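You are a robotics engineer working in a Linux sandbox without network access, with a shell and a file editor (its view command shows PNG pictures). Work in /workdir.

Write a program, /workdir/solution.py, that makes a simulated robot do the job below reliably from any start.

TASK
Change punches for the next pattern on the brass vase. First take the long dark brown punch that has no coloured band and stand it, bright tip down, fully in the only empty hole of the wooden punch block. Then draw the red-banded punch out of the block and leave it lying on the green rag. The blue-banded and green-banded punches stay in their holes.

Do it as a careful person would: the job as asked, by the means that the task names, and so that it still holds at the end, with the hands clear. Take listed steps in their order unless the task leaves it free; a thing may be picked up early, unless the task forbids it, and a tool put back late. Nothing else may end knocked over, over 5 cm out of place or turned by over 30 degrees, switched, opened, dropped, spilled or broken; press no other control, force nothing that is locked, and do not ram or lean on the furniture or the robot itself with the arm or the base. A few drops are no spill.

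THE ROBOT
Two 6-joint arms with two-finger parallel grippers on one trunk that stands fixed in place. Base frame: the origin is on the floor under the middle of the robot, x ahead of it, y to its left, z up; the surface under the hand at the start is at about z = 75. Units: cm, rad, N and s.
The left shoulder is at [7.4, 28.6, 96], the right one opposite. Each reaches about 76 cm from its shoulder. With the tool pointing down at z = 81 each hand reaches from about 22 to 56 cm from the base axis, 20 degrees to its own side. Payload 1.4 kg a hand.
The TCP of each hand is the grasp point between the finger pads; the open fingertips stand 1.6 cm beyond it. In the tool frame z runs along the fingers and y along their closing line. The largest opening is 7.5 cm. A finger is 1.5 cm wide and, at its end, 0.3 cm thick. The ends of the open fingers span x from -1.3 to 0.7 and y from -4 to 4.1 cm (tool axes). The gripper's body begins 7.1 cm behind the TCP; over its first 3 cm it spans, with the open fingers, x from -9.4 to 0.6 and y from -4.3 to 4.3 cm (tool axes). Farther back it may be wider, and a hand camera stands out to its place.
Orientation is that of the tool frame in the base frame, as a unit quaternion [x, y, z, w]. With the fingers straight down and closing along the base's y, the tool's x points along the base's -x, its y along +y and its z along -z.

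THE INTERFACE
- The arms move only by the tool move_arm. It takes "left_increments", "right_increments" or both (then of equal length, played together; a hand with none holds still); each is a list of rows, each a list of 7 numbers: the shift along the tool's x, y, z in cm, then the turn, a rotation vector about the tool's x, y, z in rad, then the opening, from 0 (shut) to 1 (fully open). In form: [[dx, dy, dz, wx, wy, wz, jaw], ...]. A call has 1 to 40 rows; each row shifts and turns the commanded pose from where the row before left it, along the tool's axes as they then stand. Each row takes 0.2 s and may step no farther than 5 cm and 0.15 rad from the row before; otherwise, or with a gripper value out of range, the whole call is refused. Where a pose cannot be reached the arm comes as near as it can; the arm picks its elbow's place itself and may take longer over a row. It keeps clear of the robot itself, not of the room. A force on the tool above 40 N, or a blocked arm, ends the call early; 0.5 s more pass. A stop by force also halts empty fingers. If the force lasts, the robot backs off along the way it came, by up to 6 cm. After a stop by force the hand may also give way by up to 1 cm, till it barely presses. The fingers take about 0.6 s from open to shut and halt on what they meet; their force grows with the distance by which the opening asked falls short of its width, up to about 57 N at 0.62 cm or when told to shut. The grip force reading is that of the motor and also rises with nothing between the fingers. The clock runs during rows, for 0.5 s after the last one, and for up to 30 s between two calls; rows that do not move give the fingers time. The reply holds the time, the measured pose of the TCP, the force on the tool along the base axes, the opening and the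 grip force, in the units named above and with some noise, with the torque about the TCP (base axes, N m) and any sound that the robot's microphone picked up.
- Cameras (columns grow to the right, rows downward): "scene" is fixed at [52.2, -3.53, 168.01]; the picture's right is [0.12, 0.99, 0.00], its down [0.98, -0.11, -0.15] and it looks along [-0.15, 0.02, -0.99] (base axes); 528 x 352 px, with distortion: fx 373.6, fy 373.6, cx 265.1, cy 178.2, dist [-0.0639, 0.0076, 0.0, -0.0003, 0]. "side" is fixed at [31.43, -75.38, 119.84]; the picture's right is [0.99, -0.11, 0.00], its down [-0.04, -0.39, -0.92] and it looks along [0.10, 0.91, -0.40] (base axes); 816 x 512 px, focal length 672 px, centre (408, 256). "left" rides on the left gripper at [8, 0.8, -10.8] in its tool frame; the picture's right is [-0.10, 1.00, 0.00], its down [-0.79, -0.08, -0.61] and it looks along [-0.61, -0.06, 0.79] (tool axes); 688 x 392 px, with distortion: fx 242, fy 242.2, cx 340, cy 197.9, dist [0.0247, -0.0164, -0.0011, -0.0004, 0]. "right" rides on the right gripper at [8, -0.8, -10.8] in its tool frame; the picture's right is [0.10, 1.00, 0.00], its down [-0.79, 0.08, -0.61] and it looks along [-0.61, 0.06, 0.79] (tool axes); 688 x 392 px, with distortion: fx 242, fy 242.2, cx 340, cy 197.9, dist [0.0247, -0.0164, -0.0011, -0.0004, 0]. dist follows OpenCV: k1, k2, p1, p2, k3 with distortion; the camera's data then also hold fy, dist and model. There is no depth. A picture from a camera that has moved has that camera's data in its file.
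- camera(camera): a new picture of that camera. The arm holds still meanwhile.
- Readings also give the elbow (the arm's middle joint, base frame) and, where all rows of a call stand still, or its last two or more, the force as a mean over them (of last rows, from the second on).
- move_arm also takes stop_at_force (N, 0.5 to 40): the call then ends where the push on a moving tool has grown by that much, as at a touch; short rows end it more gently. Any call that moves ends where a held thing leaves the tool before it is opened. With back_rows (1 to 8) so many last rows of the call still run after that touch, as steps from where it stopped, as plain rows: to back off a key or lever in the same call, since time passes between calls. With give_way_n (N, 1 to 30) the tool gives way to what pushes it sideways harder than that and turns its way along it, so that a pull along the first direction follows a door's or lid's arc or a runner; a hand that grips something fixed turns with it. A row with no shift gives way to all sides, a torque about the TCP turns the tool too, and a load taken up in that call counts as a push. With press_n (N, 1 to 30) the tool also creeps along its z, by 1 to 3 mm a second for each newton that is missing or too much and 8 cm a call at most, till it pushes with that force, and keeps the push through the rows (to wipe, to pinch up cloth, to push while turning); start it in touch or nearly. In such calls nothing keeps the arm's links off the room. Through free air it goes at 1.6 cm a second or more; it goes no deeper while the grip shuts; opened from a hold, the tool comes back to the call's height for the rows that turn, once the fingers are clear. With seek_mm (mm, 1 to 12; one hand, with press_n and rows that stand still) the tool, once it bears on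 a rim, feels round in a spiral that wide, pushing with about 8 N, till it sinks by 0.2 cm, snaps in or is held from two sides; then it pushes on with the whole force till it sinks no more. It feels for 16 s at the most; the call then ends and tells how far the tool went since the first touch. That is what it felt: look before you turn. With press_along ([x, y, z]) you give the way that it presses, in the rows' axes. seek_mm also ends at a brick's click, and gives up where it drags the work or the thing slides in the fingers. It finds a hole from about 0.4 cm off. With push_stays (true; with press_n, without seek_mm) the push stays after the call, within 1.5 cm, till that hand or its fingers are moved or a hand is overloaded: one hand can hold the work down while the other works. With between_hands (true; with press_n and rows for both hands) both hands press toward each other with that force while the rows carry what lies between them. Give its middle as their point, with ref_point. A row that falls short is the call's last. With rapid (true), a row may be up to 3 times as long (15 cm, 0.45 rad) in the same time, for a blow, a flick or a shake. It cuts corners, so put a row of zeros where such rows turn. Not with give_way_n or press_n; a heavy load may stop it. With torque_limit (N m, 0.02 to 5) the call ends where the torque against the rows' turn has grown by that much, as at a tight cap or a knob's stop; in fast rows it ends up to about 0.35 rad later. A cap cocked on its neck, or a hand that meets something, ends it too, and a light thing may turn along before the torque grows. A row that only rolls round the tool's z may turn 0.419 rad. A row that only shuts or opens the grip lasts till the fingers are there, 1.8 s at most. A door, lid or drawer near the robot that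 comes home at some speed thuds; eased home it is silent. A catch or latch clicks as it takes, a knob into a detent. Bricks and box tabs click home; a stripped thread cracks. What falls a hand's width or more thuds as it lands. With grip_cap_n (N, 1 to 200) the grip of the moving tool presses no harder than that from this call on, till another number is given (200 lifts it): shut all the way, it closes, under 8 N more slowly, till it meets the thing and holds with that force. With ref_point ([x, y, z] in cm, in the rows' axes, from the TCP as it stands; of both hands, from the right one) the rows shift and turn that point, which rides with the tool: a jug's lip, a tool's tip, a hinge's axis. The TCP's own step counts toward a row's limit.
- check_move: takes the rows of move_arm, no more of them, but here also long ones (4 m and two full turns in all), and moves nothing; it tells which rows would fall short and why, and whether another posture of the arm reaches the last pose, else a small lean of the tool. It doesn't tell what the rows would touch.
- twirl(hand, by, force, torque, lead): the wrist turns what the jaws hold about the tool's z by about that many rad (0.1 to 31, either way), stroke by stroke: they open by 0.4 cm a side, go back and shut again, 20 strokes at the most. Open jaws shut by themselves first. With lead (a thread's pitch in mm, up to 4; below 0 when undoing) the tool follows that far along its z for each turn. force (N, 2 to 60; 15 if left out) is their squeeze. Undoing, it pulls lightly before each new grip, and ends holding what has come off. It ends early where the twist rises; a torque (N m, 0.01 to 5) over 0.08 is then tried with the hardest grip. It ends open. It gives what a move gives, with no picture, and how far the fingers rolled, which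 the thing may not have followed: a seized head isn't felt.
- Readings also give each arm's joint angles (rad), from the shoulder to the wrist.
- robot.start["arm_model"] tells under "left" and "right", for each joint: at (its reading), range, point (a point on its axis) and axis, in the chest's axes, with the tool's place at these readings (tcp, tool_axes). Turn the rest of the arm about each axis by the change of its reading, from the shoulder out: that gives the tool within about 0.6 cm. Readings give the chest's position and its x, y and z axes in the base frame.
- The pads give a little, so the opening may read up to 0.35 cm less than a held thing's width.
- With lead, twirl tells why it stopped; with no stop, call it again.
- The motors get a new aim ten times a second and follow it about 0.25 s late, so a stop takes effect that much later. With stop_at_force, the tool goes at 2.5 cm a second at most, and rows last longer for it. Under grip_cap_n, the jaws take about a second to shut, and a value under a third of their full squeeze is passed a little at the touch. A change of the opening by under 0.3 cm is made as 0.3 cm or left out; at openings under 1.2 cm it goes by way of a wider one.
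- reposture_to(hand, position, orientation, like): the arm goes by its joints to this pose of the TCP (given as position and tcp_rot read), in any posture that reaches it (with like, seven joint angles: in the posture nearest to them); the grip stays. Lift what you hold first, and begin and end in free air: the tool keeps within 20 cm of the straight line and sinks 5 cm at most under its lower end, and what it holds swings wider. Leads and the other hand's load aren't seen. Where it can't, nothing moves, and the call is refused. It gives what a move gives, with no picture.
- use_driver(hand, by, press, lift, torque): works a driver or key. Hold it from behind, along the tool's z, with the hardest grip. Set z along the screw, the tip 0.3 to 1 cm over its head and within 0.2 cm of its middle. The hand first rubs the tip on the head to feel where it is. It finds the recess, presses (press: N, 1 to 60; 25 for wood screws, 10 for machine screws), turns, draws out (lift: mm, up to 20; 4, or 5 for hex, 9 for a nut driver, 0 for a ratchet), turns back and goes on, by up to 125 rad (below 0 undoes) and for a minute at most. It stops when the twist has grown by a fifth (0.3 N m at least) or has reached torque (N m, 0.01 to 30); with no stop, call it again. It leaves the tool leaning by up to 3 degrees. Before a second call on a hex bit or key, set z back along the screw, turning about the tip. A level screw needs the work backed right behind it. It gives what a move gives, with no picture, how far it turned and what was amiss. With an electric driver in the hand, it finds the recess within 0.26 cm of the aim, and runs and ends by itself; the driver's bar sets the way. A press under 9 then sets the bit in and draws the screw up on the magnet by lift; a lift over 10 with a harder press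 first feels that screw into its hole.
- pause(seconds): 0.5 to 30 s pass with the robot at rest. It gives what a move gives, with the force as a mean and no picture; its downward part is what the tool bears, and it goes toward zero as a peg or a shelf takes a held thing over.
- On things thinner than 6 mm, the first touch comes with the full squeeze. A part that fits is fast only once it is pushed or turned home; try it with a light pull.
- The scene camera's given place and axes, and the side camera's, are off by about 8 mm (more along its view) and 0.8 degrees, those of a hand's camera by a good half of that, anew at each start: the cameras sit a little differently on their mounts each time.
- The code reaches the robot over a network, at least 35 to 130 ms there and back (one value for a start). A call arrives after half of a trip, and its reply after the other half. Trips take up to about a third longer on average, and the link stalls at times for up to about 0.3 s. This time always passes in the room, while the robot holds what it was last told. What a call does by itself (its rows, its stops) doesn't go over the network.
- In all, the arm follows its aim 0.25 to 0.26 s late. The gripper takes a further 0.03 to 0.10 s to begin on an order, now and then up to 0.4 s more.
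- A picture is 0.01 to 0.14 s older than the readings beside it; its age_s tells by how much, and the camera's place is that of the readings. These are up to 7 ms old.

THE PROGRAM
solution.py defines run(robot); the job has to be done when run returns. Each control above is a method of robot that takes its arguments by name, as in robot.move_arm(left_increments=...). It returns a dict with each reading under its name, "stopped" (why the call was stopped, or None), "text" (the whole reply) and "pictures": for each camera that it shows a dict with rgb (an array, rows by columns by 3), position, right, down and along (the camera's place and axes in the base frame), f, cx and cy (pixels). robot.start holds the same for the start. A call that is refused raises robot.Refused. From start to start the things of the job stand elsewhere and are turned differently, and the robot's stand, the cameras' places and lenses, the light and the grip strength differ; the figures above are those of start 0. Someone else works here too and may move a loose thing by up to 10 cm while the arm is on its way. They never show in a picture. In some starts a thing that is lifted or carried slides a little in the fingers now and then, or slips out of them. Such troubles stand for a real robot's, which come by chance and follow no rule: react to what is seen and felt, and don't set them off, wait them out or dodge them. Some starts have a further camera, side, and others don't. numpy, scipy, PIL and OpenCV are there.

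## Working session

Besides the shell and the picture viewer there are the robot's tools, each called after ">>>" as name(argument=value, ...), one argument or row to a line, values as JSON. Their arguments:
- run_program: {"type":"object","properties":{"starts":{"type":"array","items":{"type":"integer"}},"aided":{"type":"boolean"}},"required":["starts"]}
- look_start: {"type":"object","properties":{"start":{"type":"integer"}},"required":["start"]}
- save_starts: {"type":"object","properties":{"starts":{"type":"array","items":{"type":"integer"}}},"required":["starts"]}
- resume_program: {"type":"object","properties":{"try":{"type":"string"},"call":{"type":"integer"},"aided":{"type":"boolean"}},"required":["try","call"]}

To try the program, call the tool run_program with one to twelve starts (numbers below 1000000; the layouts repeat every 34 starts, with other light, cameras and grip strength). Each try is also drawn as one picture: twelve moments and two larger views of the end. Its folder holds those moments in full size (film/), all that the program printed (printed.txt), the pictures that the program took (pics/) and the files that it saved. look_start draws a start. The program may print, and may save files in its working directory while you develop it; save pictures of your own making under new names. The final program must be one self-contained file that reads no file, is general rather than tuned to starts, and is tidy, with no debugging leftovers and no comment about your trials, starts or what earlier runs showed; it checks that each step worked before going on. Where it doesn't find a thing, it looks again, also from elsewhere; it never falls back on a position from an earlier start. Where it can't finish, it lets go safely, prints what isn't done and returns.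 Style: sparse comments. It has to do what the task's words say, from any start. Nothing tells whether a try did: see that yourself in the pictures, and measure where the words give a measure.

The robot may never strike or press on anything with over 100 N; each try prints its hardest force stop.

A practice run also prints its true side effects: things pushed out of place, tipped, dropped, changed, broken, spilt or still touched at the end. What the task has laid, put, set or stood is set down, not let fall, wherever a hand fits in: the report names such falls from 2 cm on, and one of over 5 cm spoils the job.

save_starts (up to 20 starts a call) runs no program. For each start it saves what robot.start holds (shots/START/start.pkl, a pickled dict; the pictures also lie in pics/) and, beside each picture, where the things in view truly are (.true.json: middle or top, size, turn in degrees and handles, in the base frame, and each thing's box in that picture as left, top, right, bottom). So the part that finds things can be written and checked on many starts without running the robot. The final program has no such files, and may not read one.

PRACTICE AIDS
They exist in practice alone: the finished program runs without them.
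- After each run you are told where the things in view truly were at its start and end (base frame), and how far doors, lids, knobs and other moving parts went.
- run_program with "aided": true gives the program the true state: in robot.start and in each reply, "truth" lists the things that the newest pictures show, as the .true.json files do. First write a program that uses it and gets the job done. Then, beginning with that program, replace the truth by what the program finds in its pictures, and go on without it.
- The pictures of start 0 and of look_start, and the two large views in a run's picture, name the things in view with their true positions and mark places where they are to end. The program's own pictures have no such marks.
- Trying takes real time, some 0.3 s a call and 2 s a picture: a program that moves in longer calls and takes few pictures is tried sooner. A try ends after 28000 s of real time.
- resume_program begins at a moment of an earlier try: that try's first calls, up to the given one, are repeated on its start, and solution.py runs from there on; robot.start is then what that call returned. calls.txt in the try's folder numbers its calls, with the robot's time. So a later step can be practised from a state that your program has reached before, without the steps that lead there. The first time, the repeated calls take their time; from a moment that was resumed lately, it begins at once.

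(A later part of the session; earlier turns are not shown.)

View /workdir/m0.png

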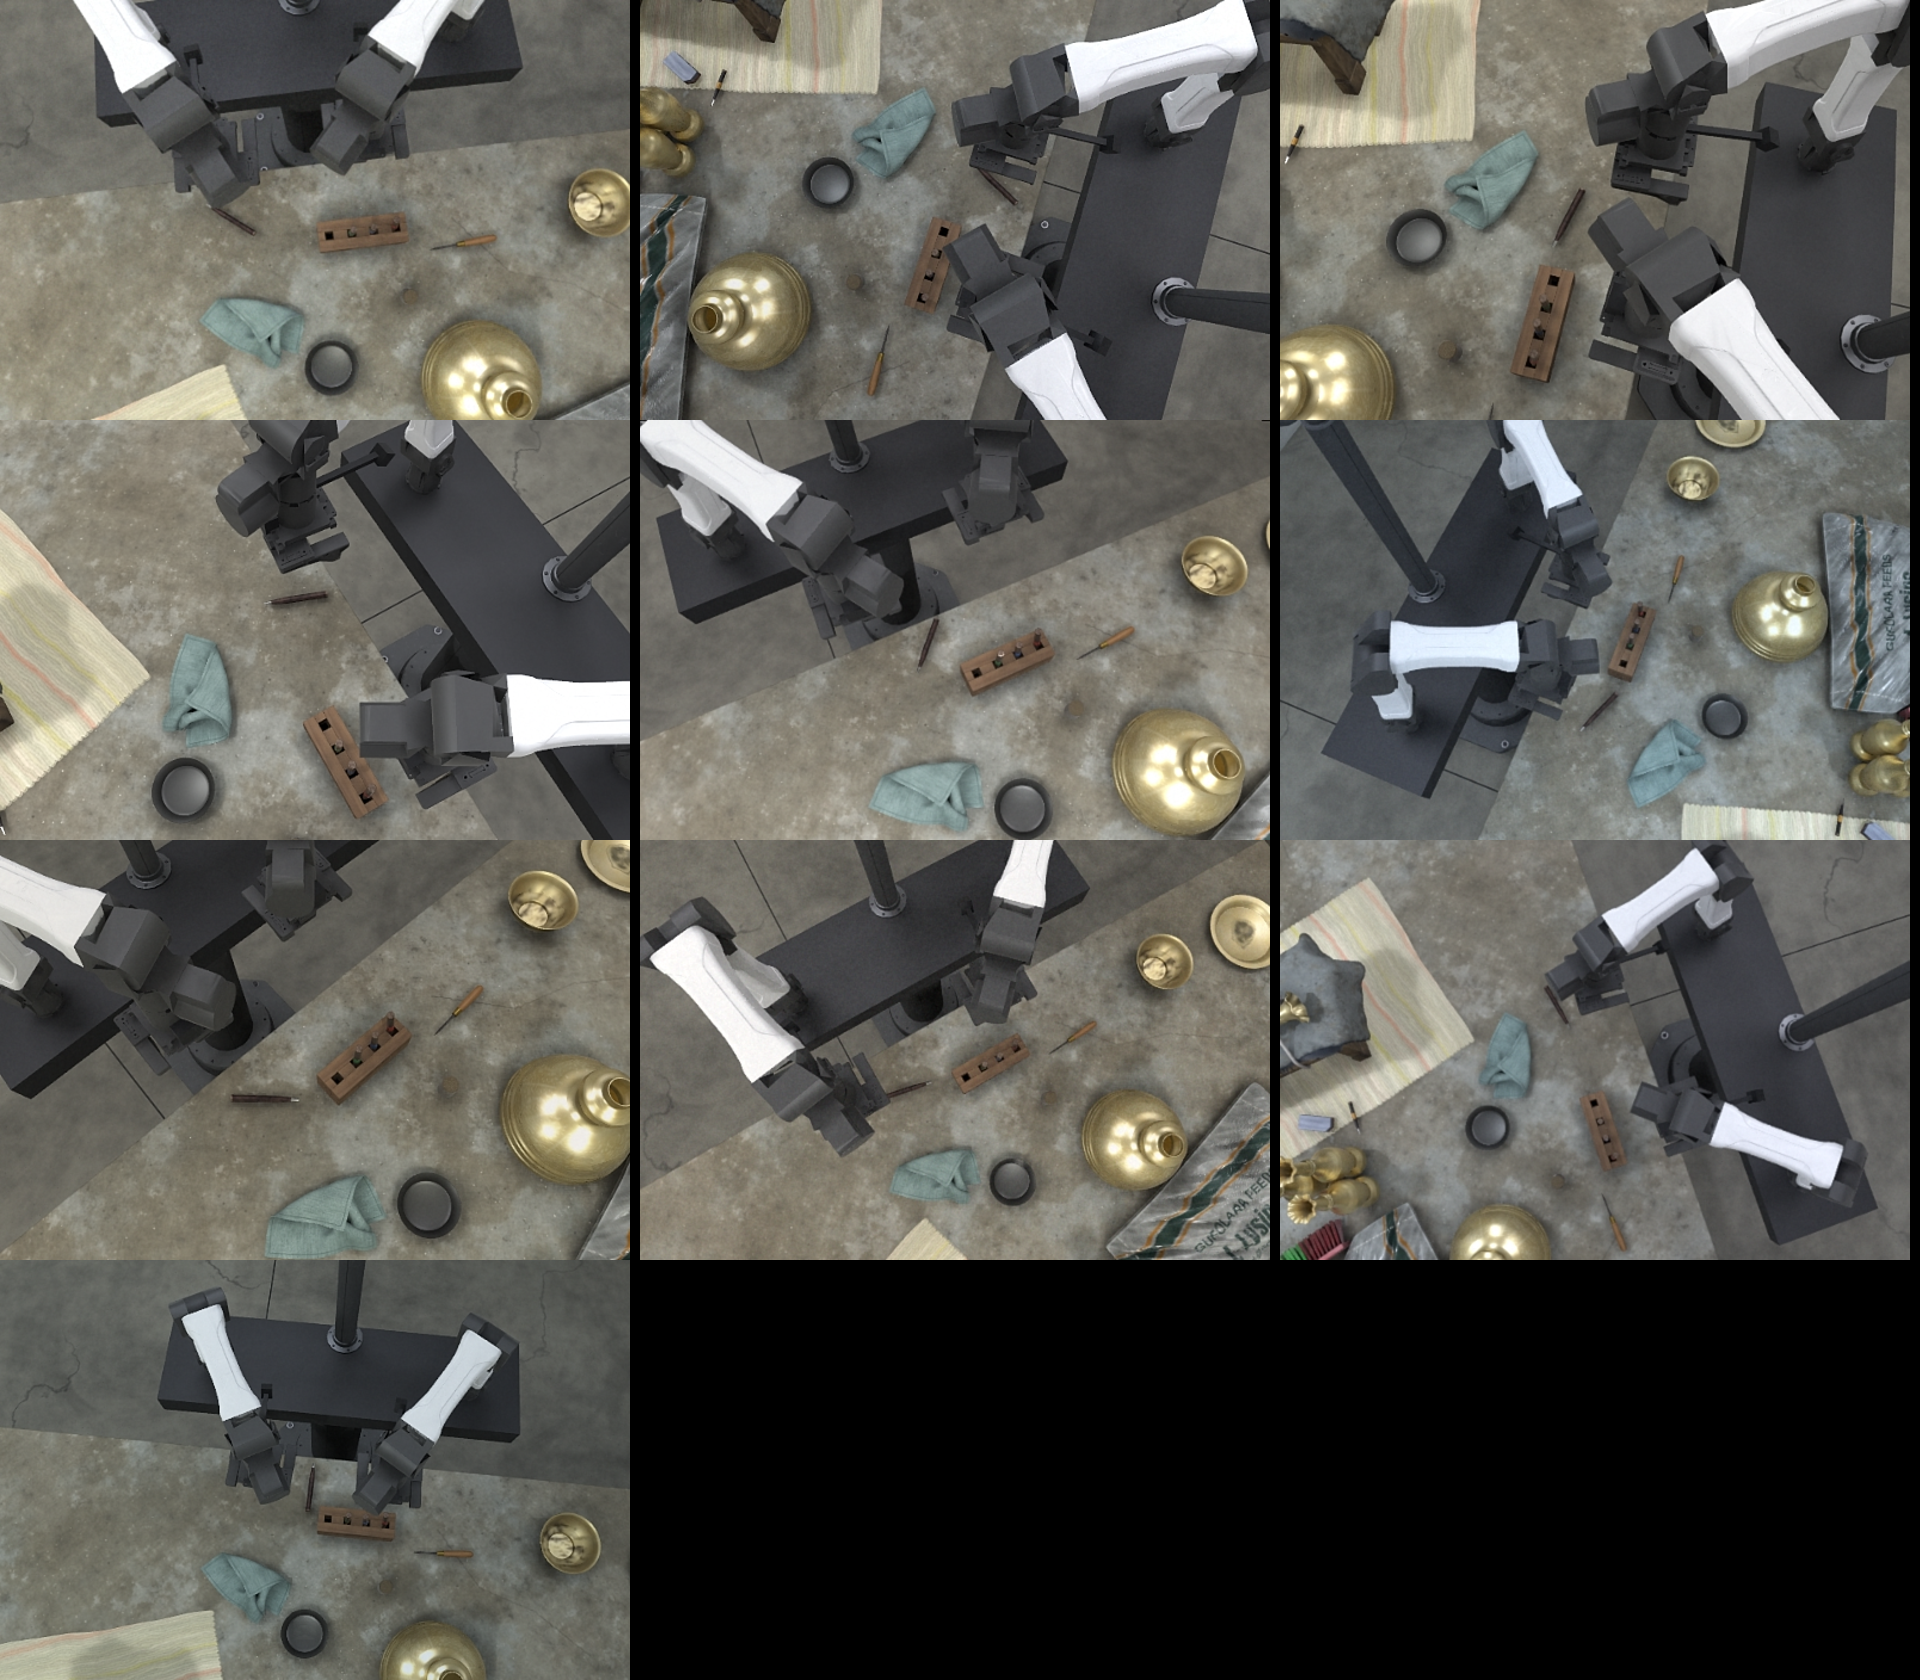

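View /workdir/m1.png

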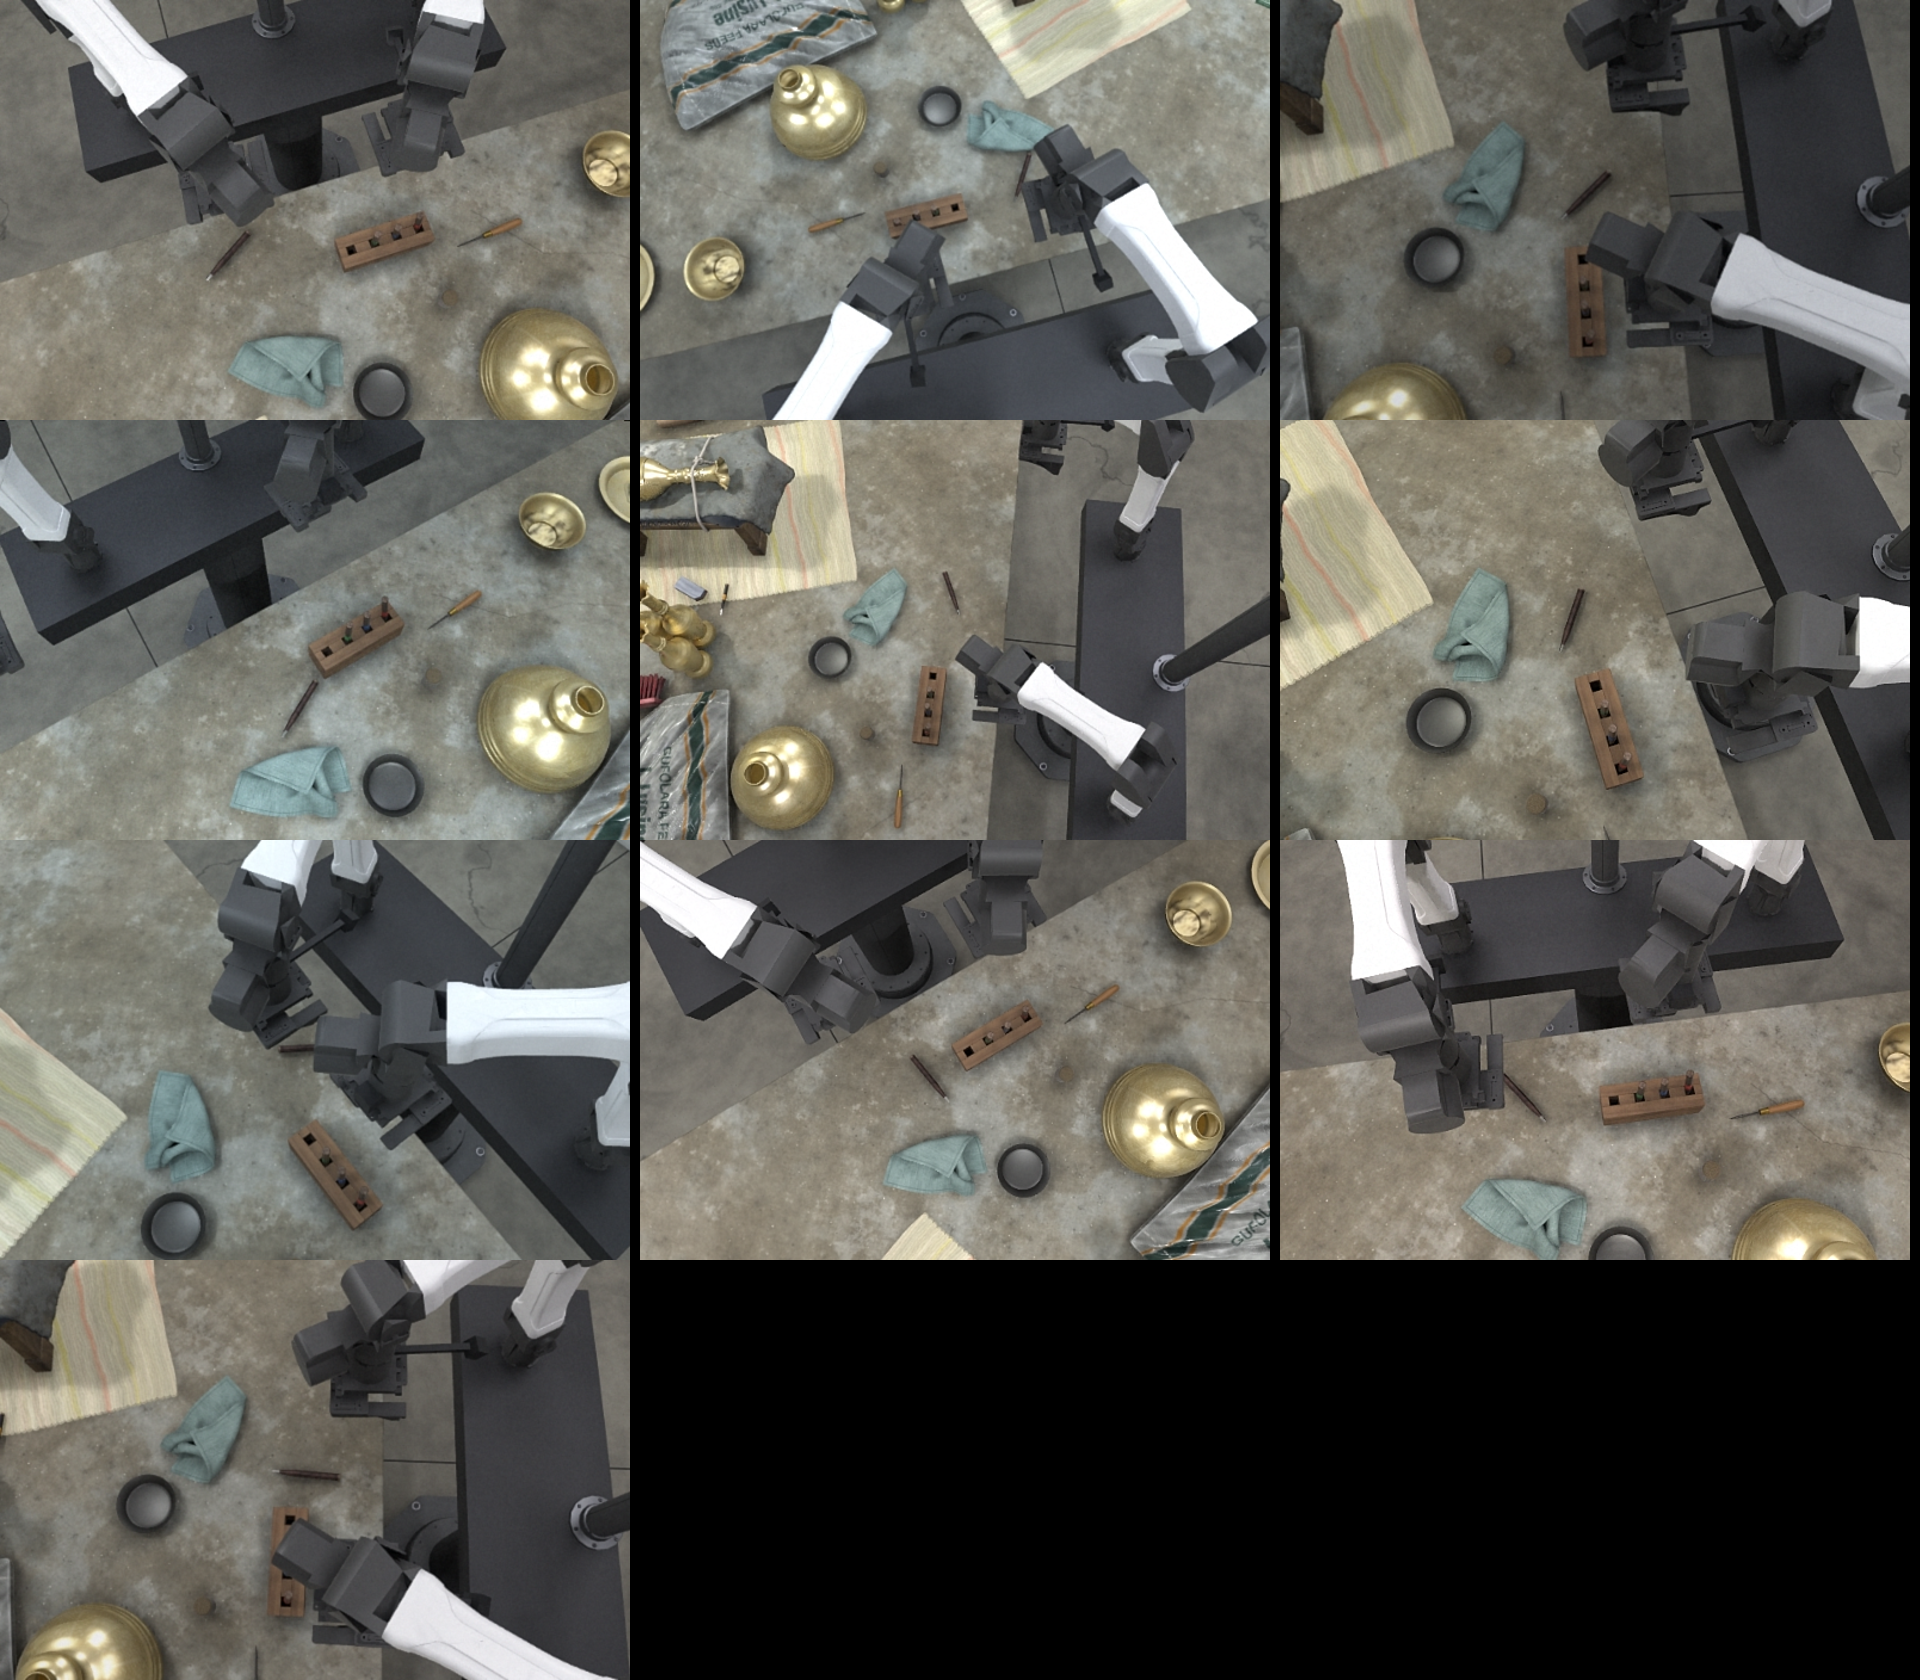

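```bash
cd /workdir; python3 - <<'E'
from PIL import Image
import json,pickle
import numpy as np
for s in range(20):
    d=pickle.load(open(f'shots/{s}/start.pkl','rb'))
    p=d['pictures']['side']; print(s,np.round(p['position']),np.round(p['along'],2),p['f'],p['rgb'].shape)
W=Image.new('RGB',(1600,1000))
k=0
for s in [0,2,4,6,8,11,13,15]:
    im=Image.open(f'shots/{s}/pics/000_side.png')
    th={t['name']:t for t in json.load(open(f'shots/{s}/pics/000_side.true.json'))['things']}
    for j,n in enumerate(['wooden punch block','dark chasing punch']):
        if n not in th: continue
        b=th[n]['box']; cx=(b[0]+b[2])//2; cy=(b[1]+b[3])//2-(20 if j==0 else 0)
        r=(80,62) if j==0 else (56,35)
        c=im.crop((cx-r[0],cy-r[1],cx+r[0],cy+r[1])).resize((400,310 if j==0 else 190),Image.LANCZOS)
        W.paste(c,((k%4)*400,(k//4)*500+j*310))
    k+=1
W.save('m0.png')
E
```

```text
0 [ 31. -75. 120.] [ 0.1   0.91 -0.4 ] 672.1 (512, 816, 3)
1 [ 90. -45. 122.] [-0.71  0.52 -0.47] 612.7 (512, 816, 3)
2 [108.  30. 106.] [-0.87 -0.45 -0.18] 703.4 (512, 816, 3)
3 [ 79. -63. 121.] [-0.56  0.7  -0.43] 640.7 (512, 816, 3)
4 [ 43. -74. 107.] [-0.01  0.98 -0.19] 703.4 (512, 816, 3)
5 [111. -21. 110.] [-0.92  0.26 -0.28] 633.6 (512, 816, 3)
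6 [ 49. -75. 116.] [-0.07  0.94 -0.33] 703.4 (512, 816, 3)
7 [106. -24. 114.] [-0.91  0.2  -0.35] 656.0 (512, 816, 3)
8 [  5. -76. 106.] [ 0.44  0.87 -0.19] 703.4 (512, 816, 3)
9 [136. -25. 131.] [-0.89  0.23 -0.39] 703.4 (512, 816, 3)
10 [ 96. -53. 106.] [-0.77  0.6  -0.21] 612.2 (512, 816, 3)
11 [110.  13. 117.] [-0.89 -0.28 -0.35] 703.4 (512, 816, 3)
12 [105.  33. 115.] [-0.84 -0.44 -0.31] 703.4 (512, 816, 3)
13 [ 90. -80. 111.] [-0.66  0.71 -0.24] 703.4 (512, 816, 3)
14 [122.   1. 124.] [-0.9  -0.09 -0.43] 703.4 (512, 816, 3)
15 [ 43. -68. 120.] [ 0.06  0.92 -0.38] 703.4 (512, 816, 3)
16 [ 32. -77. 115.] [ 0.09  0.94 -0.32] 703.4 (512, 816, 3)
17 [ 41. -74. 113.] [ 0.09  0.95 -0.28] 703.4 (512, 816, 3)
18 [106.  17. 105.] [-0.93 -0.33 -0.17] 703.4 (512, 816, 3)
19 [ 85. -56. 121.] [-0.6   0.67 -0.44] 620.4 (512, 816, 3)
```

View /workdir/m0.png

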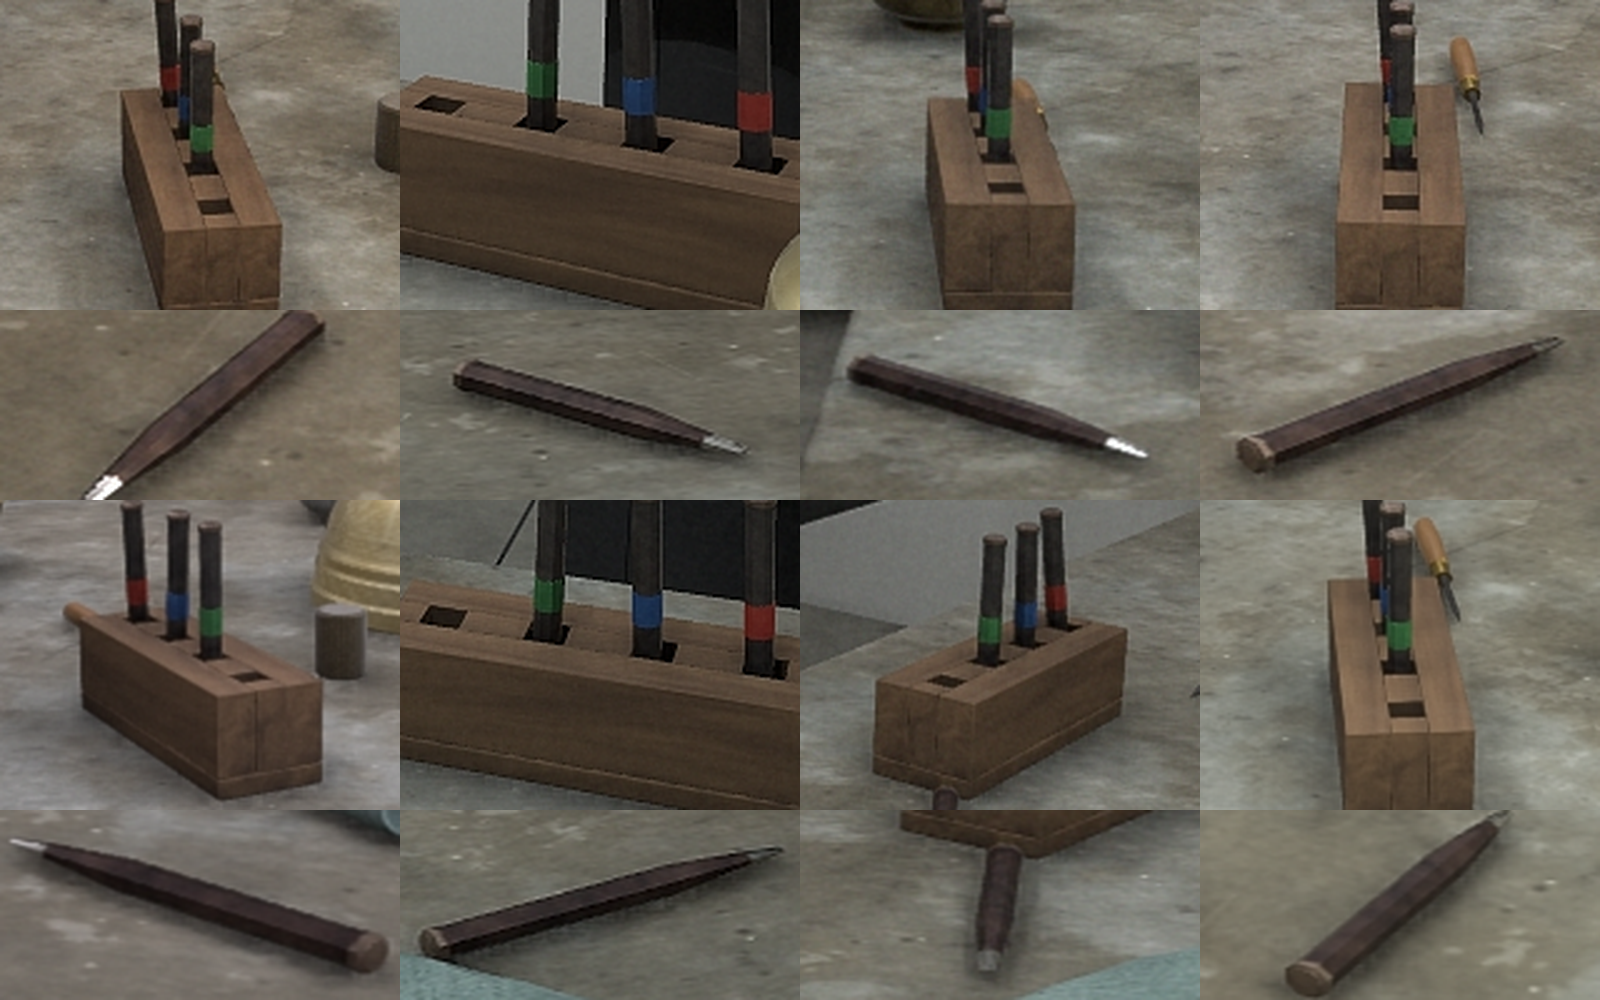

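```bash
cd /workdir; cat > kin.py <<'E'
import numpy as np, pickle
from scipy.spatial.transform import Rotation as Rot
def rot(v): return Rot.from_rotvec(v).as_matrix()
class Kin:
    def __init__(s, start, side):
        m=start['arm_model'][side]; k=[i for i,r in enumerate(m['range']) if r[1]>r[0]]
        A=np.array(start['chest axes']).T; o=np.array(start['chest position'])
        s.k=k; s.at=np.array(m['at'])[k]; s.lim=np.array(m['range'])[k]
        s.pt=np.array(m['point'])[k]@A.T+o; s.ax=np.array(m['axis'])[k]@A.T
        s.ax/=np.linalg.norm(s.ax,axis=1)[:,None]
        s.p0=A@np.array(m['tcp'])+o; s.R0=Rot.from_matrix(A@np.array(m['tool_axes']).T).as_matrix()
    def fk(s,q,full=False):
        R=np.eye(3); t=np.zeros(3); P=[];Ax=[]
        Rs=rot(s.ax*(q-s.at)[:,None])
        for i in range(6):
            P.append(R@s.pt[i]+t); Ax.append(R@s.ax[i])
            t=t+R@(s.pt[i]-Rs[i]@s.pt[i]); R=R@Rs[i]
        p=R@s.p0+t
        if full: return p,R@s.R0,np.array(P),np.array(Ax)
        return p,R@s.R0
    def ik(s,p,R,q0,margin=0.03,it=60):
        q=np.array(q0,float)
        for _ in range(it):
            pp,RR,P,Ax=s.fk(q,True)
            e=np.r_[p-pp,20*Rot.from_matrix(R@RR.T).as_rotvec()]
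            if np.linalg.norm(e)<0.01: break
            J=np.r_[np.cross(Ax,pp-P).T,20*Ax.T]
            dq=np.linalg.solve(J.T@J+0.5*np.eye(6),J.T@e)
            dq*=min(1,0.4/np.abs(dq).max())
            q=np.clip(q+dq,s.lim[:,0]+margin,s.lim[:,1]-margin)
        return q,np.linalg.norm(e)
def tool(az,dep):
    "fingers point to azimuth az, dep below level; camera above/behind"
    az,dep=np.radians([az,dep]); h=np.array([np.cos(az),np.sin(az),0]); u=np.array([0,0,1.])
    z=h*np.cos(dep)-u*np.sin(dep); y=np.cross(u,h); x=np.cross(y,z)
    return np.c_[x,y,z]
E
python3 - <<'E'
from kin import *
np.set_printoptions(precision=2,suppress=True,linewidth=200)
d=pickle.load(open('shots/0/start.pkl','rb'))
K=Kin(d,'right')
print(tool(0,90), tool(0,30))
for s in [3,13]:
    e=pickle.load(open(f'shots/{s}/start.pkl','rb'))
    q=np.array(e['right_joint angles'])[K.k]; print(K.fk(q)[0],e['right_position'])
def best(p,R):
    b=(None,9e9)
    for q0 in [K.at,[.6,.8,1.6,0,1.57,0],[.6,.8,1.6,.5,1.57,1.2],[.6,.8,1.6,.5,1.57,-1.2]]:
        r=K.ik(np.array(p,float),R,q0)
        if r[1]<b[1]: b=r
        if r[1]<.05: break
    return b
print('red grasp')
for p in [(49.6,18.3,85.5),(49.6,13.3,85.5),(44.6,13.3,85.5),(39.6,8.3,85.5),(49.6,18.3,92)]:
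  for dep in [20,35,45]:
    print(p,dep,[ (az,round(float(best(p,tool(az,dep))[1]),1)) for az in [-10,0,10,20,30]], best(p,tool(20,dep))[0])
print('insert')
for p in [(50,5.2,86),(40,-4.8,86),(45,0,92)]:
  for dep in [10,20,35]:
    print(p,dep,[ (az,round(float(best(p,tool(az,dep))[1]),1)) for az in [0,20,45,70,90]], best(p,tool(45,dep))[0])
print('pick')
for p in [(28,-15,75.6),(31,-4.7,75.6),(39,-1,75.6),(38,-22,75.6),(45,-12,75.6),(50,-8,75.6),(46,-26,75.6),(63,-12,77),(63,-22,77)]:
  for dep in [90,75,60]:
    print(p,dep,[az for az in range(-180,180,15) if best(p,tool(az,dep))[1]<.1])
E
```

```text
[[-1.  0.  0.]
 [ 0.  1.  0.]
 [-0.  0. -1.]] [[-0.5   0.    0.87]
 [ 0.    1.    0.  ]
 [-0.87  0.   -0.5 ]]
[ 32.69 -21.94 100.05] [32.71, -21.9, 100.05]
[ 25.25 -47.1  102.49] [25.28, -47.08, 102.47]
red grasp
(49.6, 18.3, 85.5) 20 [(-10, 0.2), (0, 0.0), (10, 0.0), (20, 0.0), (30, 0.0)] [ 0.96  0.99  1.32 -0.32  2.14  0.24]
(49.6, 18.3, 85.5) 35 [(-10, 3.1), (0, 0.6), (10, 0.0), (20, 0.0), (30, 0.0)] [0.93 1.07 0.95 0.25 2.04 0.36]
(49.6, 18.3, 85.5) 45 [(-10, 4.8), (0, 3.1), (10, 1.5), (20, 0.1), (30, 0.0)] [0.91 1.38 0.24 0.82 1.95 0.41]
(49.6, 13.3, 85.5) 20 [(-10, 0.0), (0, 0.0), (10, 0.0), (20, 0.0), (30, 0.0)] [ 0.9   0.86  1.59 -0.48  2.09  0.21]
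(49.6, 13.3, 85.5) 35 [(-10, 0.0), (0, 0.0), (10, 0.0), (20, 0.0), (30, 0.0)] [0.87 0.89 1.31 0.06 1.99 0.32]
(49.6, 13.3, 85.5) 45 [(-10, 1.2), (0, 0.0), (10, 0.0), (20, 0.0), (30, 0.0)] [0.85 0.99 1.   0.43 1.92 0.37]
(44.6, 13.3, 85.5) 20 [(-10, 0.0), (0, 0.0), (10, 0.0), (20, 0.0), (30, 0.0)] [ 0.99  0.77  1.76 -0.53  2.17  0.25]
(44.6, 13.3, 85.5) 35 [(-10, 0.0), (0, 0.0), (10, 0.0), (20, 0.0), (30, 0.0)] [ 0.95  0.77  1.51 -0.01  2.05  0.38]
(44.6, 13.3, 85.5) 45 [(-10, 0.0), (0, 0.0), (10, 0.0), (20, 0.0), (30, 0.0)] [0.92 0.84 1.27 0.33 1.97 0.43]
(39.6, 8.3, 85.5) 20 [(-10, 0.0), (0, 0.0), (10, 0.0), (20, 0.0), (30, 0.0)] [ 1.03  0.58  2.11 -0.69  2.2   0.27]
(39.6, 8.3, 85.5) 35 [(-10, 0.0), (0, 0.0), (10, 0.0), (20, 0.0), (30, 0.0)] [ 0.98  0.55  1.9  -0.17  2.07  0.4 ]
(39.6, 8.3, 85.5) 45 [(-10, 0.0), (0, 0.0), (10, 0.0), (20, 0.0), (30, 0.0)] [0.95 0.59 1.71 0.15 1.98 0.45]
(49.6, 18.3, 92) 20 [(-10, 1.2), (0, 0.0), (10, 0.0), (20, 0.0), (30, 0.0)] [ 0.96  0.88  1.25 -0.14  2.14  0.24]
(49.6, 18.3, 92) 35 [(-10, 4.3), (0, 2.0), (10, 0.0), (20, 0.0), (30, 0.0)] [0.93 1.03 0.77 0.47 2.04 0.36]
(49.6, 18.3, 92) 45 [(-10, 6.2), (0, 4.6), (10, 3.0), (20, 1.8), (30, 0.8)] [0.91 1.34 0.06 1.02 1.95 0.41]
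insert
(50, 5.2, 86) 10 [(0, 0.0), (20, 0.0), (45, 0.0), (70, 0.0), (90, 0.0)] [ 0.63  0.74  2.06 -1.05  1.42 -0.03]
(50, 5.2, 86) 20 [(0, 0.0), (20, 0.0), (45, 0.0), (70, 0.0), (90, 0.0)] [ 0.64  0.66  1.97 -0.71  1.43 -0.05]
(50, 5.2, 86) 35 [(0, 0.0), (20, 0.0), (45, 0.0), (70, 0.0), (90, 0.0)] [ 0.65  0.65  1.73 -0.19  1.46 -0.08]
(40, -4.8, 86) 10 [(0, 0.0), (20, 0.0), (45, 0.0), (70, 0.0), (90, 0.0)] [ 0.55  0.5   2.68 -1.43  1.34 -0.04]
(40, -4.8, 86) 20 [(0, 0.0), (20, 0.0), (45, 0.0), (70, 0.0), (90, 0.0)] [ 0.57  0.32  2.6  -1.    1.36 -0.08]
(40, -4.8, 86) 35 [(0, 0.0), (20, 0.0), (45, 0.0), (70, 0.0), (90, 0.0)] [ 0.59  0.23  2.39 -0.43  1.41 -0.12]
(45, 0, 92) 10 [(0, 0.0), (20, 0.0), (45, 0.0), (70, 0.0), (90, 0.0)] [ 0.6   0.36  2.37 -0.99  1.38 -0.03]
(45, 0, 92) 20 [(0, 0.0), (20, 0.0), (45, 0.0), (70, 0.0), (90, 0.0)] [ 0.6   0.29  2.25 -0.62  1.4  -0.06]
(45, 0, 92) 35 [(0, 0.0), (20, 0.0), (45, 0.0), (70, 0.0), (90, 0.0)] [ 0.62  0.3   1.99 -0.11  1.43 -0.1 ]
pick
(28, -15, 75.6) 90 [-90, -75, -60, -45, -30, -15, 0, 15, 30, 45, 60, 75, 90, 105, 120, 135, 150]
(28, -15, 75.6) 75 [-75, -60, -45, -30, -15, 0, 15, 30, 45, 60, 75, 90, 105, 120, 135]
(28, -15, 75.6) 60 [-60, -45, -30, -15, 0, 15, 30, 45, 60, 75, 90, 105, 120, 135]
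(31, -4.7, 75.6) 90 [-75, -60, -45, -30, -15, 0, 15, 30, 45, 60, 75, 90, 105, 120, 135, 150, 165]
(31, -4.7, 75.6) 75 [-60, -45, -30, -15, 0, 15, 30, 45, 60, 75, 90, 105, 120, 135, 150]
(31, -4.7, 75.6) 60 [-60, -45, -30, -15, 0, 15, 30, 45, 60, 75, 90, 105, 120, 135, 150]
(39, -1, 75.6) 90 [-75, -60, -45, -30, -15, 0, 15, 30, 45, 60, 75, 90, 105, 120, 135, 150]
(39, -1, 75.6) 75 [-60, -45, -30, -15, 0, 15, 30, 45, 60, 75, 90, 105, 120, 135, 150]
(39, -1, 75.6) 60 [-60, -45, -30, -15, 0, 15, 30, 45, 60, 75, 90, 105, 120, 135]
(38, -22, 75.6) 90 [-105, -90, -75, -60, -45, -30, -15, 0, 15, 30, 45, 60, 75, 90, 105, 120, 135]
(38, -22, 75.6) 75 [-90, -75, -60, -45, -30, -15, 0, 15, 30, 45, 60, 75, 90, 105, 120]
(38, -22, 75.6) 60 [-90, -75, -60, -45, -30, -15, 0, 15, 30, 45, 60, 75, 90, 105, 120]
(45, -12, 75.6) 90 [-90, -75, -60, -45, -30, -15, 0, 15, 30, 45, 60, 75, 90, 105, 120, 135]
(45, -12, 75.6) 75 [-90, -75, -60, -45, -30, -15, 0, 15, 30, 45, 60, 75, 90, 105, 120, 135]
(45, -12, 75.6) 60 [-75, -60, -45, -30, -15, 0, 15, 30, 45, 60, 75, 90, 105, 120]
(50, -8, 75.6) 90 [-90, -75, -60, -45, -30, -15, 0, 15, 30, 45, 60, 75, 90, 105, 120, 135]
(50, -8, 75.6) 75 [-75, -60, -45, -30, -15, 0, 15, 30, 45, 60, 75, 90, 105, 120, 135]
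(50, -8, 75.6) 60 [-75, -60, -45, -30, -15, 0, 15, 30, 45, 60, 75, 90, 105, 120, 135]
(46, -26, 75.6) 90 [-105, -90, -75, -60, -45, -30, -15, 0, 15, 30, 45, 60, 75, 90, 105, 120]
(46, -26, 75.6) 75 [-105, -90, -75, -60, -45, -30, -15, 0, 15, 30, 45, 60, 75, 90, 105, 120]
(46, -26, 75.6) 60 [-90, -75, -60, -45, -30, -15, 0, 15, 30, 45, 60, 75, 90, 105]
(63, -12, 77) 90 []
(63, -12, 77) 75 []
(63, -12, 77) 60 [-15, 0, 15, 30, 45]
(63, -22, 77) 90 []
(63, -22, 77) 75 []
(63, -22, 77) 60 [-45, -30, -15, 0, 15, 30, 45, 60]
```

```bash
cd /workdir; cat > cam.py <<'E'
import numpy as np, cv2
def KD(p):
    return np.array([[p['f'],0,p['cx']],[0,p.get('fy',p['f']),p['cy']],[0,0,1.]]), np.array(p.get('dist',np.zeros(5)),float)
def proj(p,X):
    K,D=KD(p); R=np.array([p['right'],p['down'],p['along']]); Xc=(np.asarray(X,float).reshape(-1,3)-p['position'])@R.T
    return cv2.projectPoints(Xc,np.zeros(3),np.zeros(3),K,D)[0].reshape(-1,2)
E
python3 - <<'E'
from cam import *
import pickle,json,glob
from PIL import Image
out=[]
for s in [1,3,9,16]:
    d=pickle.load(open(f'shots/{s}/start.pkl','rb'))
    row=[]
    th={}
    for f in glob.glob(f'shots/{s}/pics/*.true.json'):
        for t in json.load(open(f))['things']: th.setdefault(t['name'],t)
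    for c in ['right','left']:
        p=d['pictures'][c]; im=p['rgb'].copy()
        b=np.array(th['wooden punch block']['centre']); 
        X=np.array([[b[0]+i*3,b[1]+j*9,80.5] for i,j in [(-1,-1),(1,-1),(1,1),(-1,1)]])
        cv2.polylines(im,[np.int32(proj(p,X)*16)],True,(255,0,0),1,cv2.LINE_AA,4)
        t=th['dark chasing punch']; a=np.radians(t['yaw']); u=np.array([np.cos(a),np.sin(a),0])*6.25
        uv=proj(p,[t['centre']-u,t['centre']+u]); cv2.polylines(im,[np.int32(uv*16)],False,(0,255,0),1,cv2.LINE_AA,4); cv2.circle(im,tuple(np.int32(uv[1])),3,(0,255,0))
        row.append(im)
    out.append(np.hstack(row))
Image.fromarray(np.vstack(out)).save('m0.png')
E
```

```text
(no output)
```

View /workdir/m0.png

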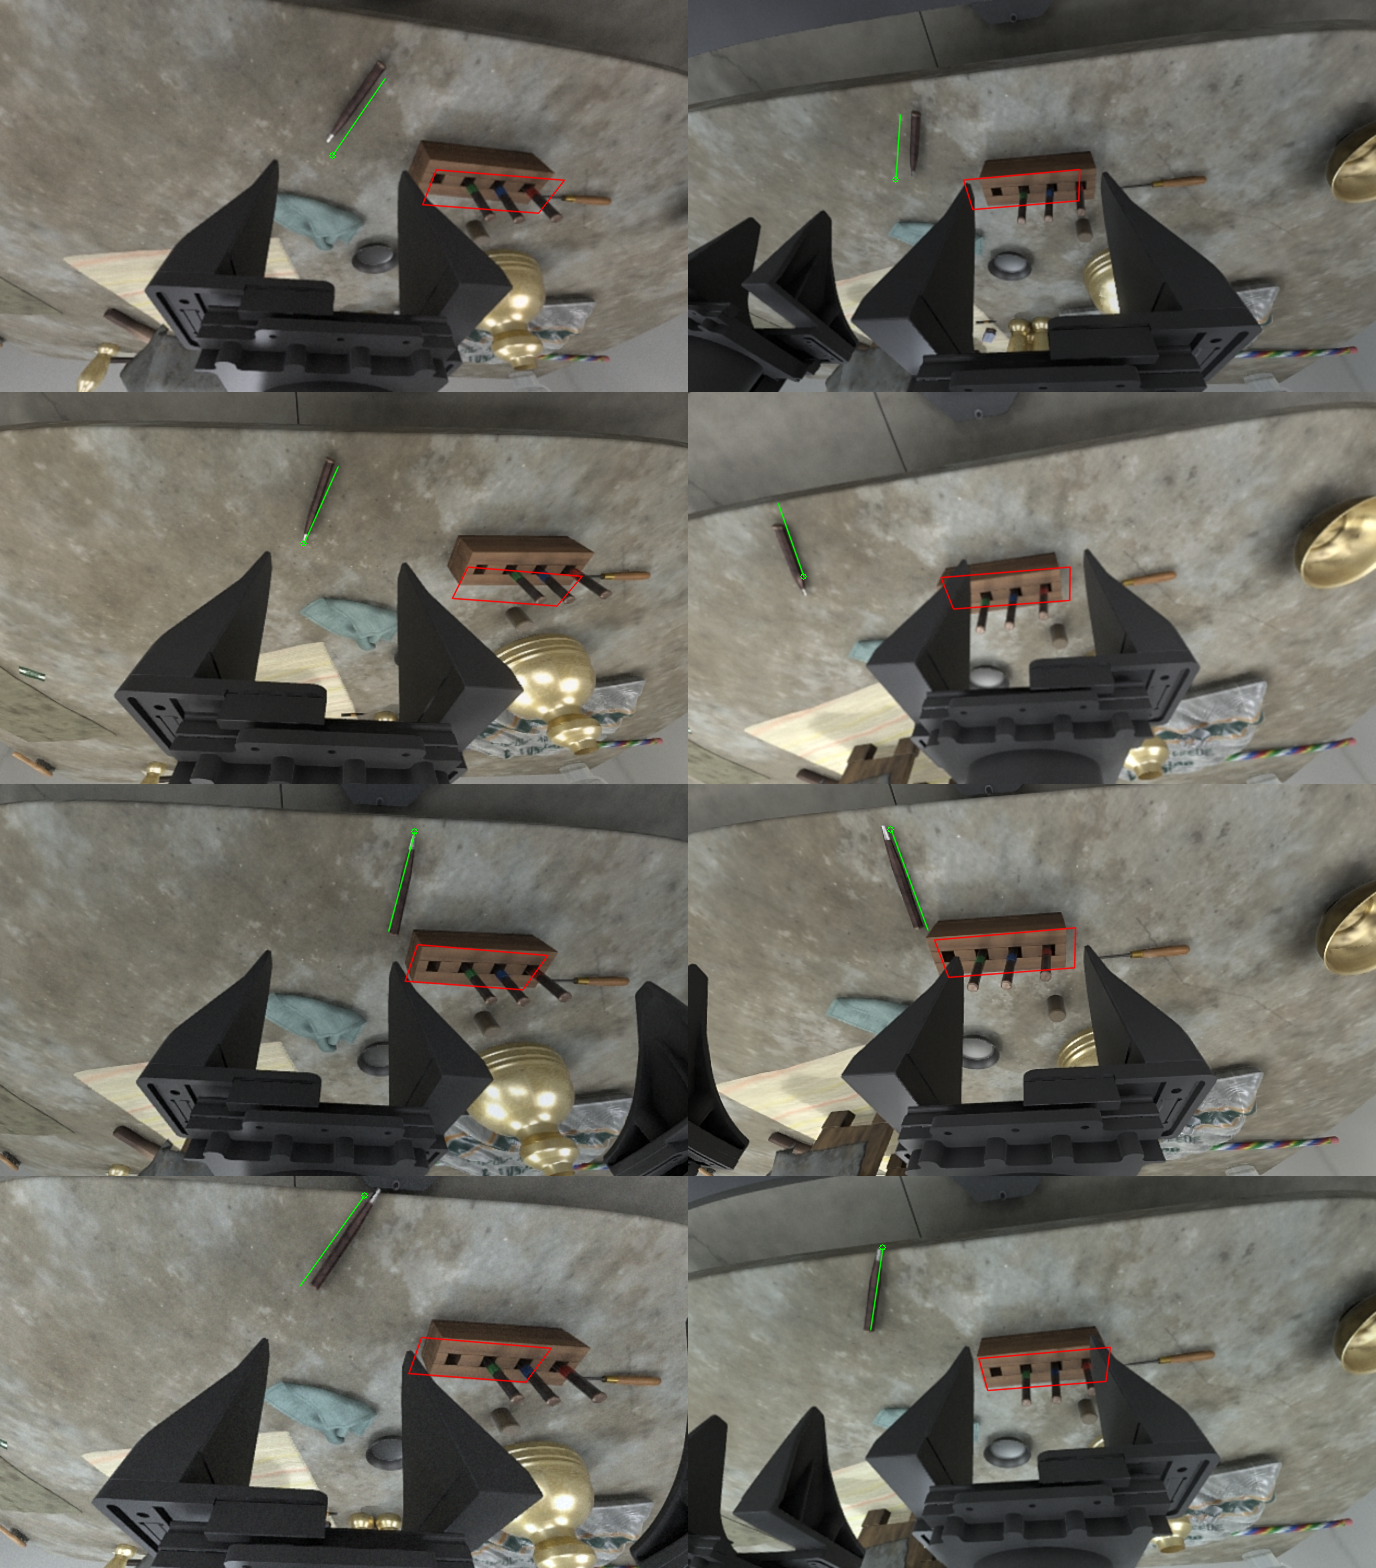

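```bash
cd /workdir; python3 - <<'E'
from kin import *
np.set_printoptions(precision=2,suppress=True,linewidth=200)
for s in range(0,20,2):
    d=pickle.load(open(f'shots/{s}/start.pkl','rb'))
    for c in ['right']:
        p=d['pictures'][c]; R=Rot.from_quat(d[c+'_tcp_rot']).as_matrix()
        print(s,c,R.T@(p['position']-d[c+'_position']),R.T@p['right'],R.T@p['along'],p['f'],p['cx'],p['cy'],p['dist'], d['pictures']['scene']['dist'])
E
python3 - <<'E'
import pickle,numpy as np,cv2
from PIL import Image
ims=[]
for s in [3,9]:
    d=pickle.load(open(f'/workdir/shots/{s}/start.pkl','rb'))
    im=d['pictures']['right']['rgb'][140:,100:560]
    im=(255*(im/255.)**0.55).astype(np.uint8)
    ims.append(cv2.resize(im,None,fx=2,fy=2,interpolation=cv2.INTER_CUBIC))
Image.fromarray(np.hstack(ims)).save('/workdir/m0.png')
E
```

```text
0 right [  8.    -0.77 -10.8 ] [0.1 1.  0. ] [-0.61  0.06  0.79] 242.0 340.0 197.9 [ 0.02 -0.02 -0.   -0.    0.  ] [-0.06  0.01  0.   -0.    0.  ]
2 right [  7.96  -0.77 -10.81] [ 0.1  1.  -0. ] [-0.61  0.06  0.79] 242.0 340.0 197.9 [ 0.02 -0.02 -0.   -0.    0.  ] [-0.06  0.01  0.   -0.    0.  ]
4 right [  8.    -0.75 -10.84] [0.1 1.  0. ] [-0.61  0.06  0.79] 242.0 340.0 197.9 [ 0.02 -0.02 -0.   -0.    0.  ] [-0.06  0.01  0.   -0.    0.  ]
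6 right [  7.98  -0.78 -10.83] [0.1 1.  0. ] [-0.61  0.06  0.79] 242.0 340.0 197.9 [ 0.02 -0.02 -0.   -0.    0.  ] [-0.06  0.01  0.   -0.    0.  ]
8 right [  7.99  -0.79 -10.8 ] [ 0.1  1.  -0. ] [-0.61  0.06  0.79] 242.0 340.0 197.9 [ 0.02 -0.02 -0.   -0.    0.  ] [-0.06  0.01  0.   -0.    0.  ]
10 right [  7.97  -0.82 -10.8 ] [ 0.1  1.  -0. ] [-0.61  0.06  0.79] 242.0 340.0 197.9 [ 0.02 -0.02 -0.   -0.    0.  ] [-0.06  0.01  0.   -0.    0.  ]
12 right [  7.97  -0.77 -10.79] [ 0.1  1.  -0. ] [-0.61  0.06  0.79] 242.0 340.0 197.9 [ 0.02 -0.02 -0.   -0.    0.  ] [-0.06  0.01  0.   -0.    0.  ]
14 right [  7.98  -0.76 -10.84] [0.1 1.  0. ] [-0.61  0.06  0.79] 242.0 340.0 197.9 [ 0.02 -0.02 -0.   -0.    0.  ] [-0.06  0.01  0.   -0.    0.  ]
16 right [  7.96  -0.78 -10.81] [ 0.1  1.  -0. ] [-0.61  0.06  0.79] 242.0 340.0 197.9 [ 0.02 -0.02 -0.   -0.    0.  ] [-0.06  0.01  0.   -0.    0.  ]
18 right [  7.99  -0.77 -10.84] [ 0.1  1.  -0. ] [-0.61  0.06  0.79] 242.0 340.0 197.9 [ 0.02 -0.02 -0.   -0.    0.  ] [-0.06  0.01  0.   -0.    0.  ]
```

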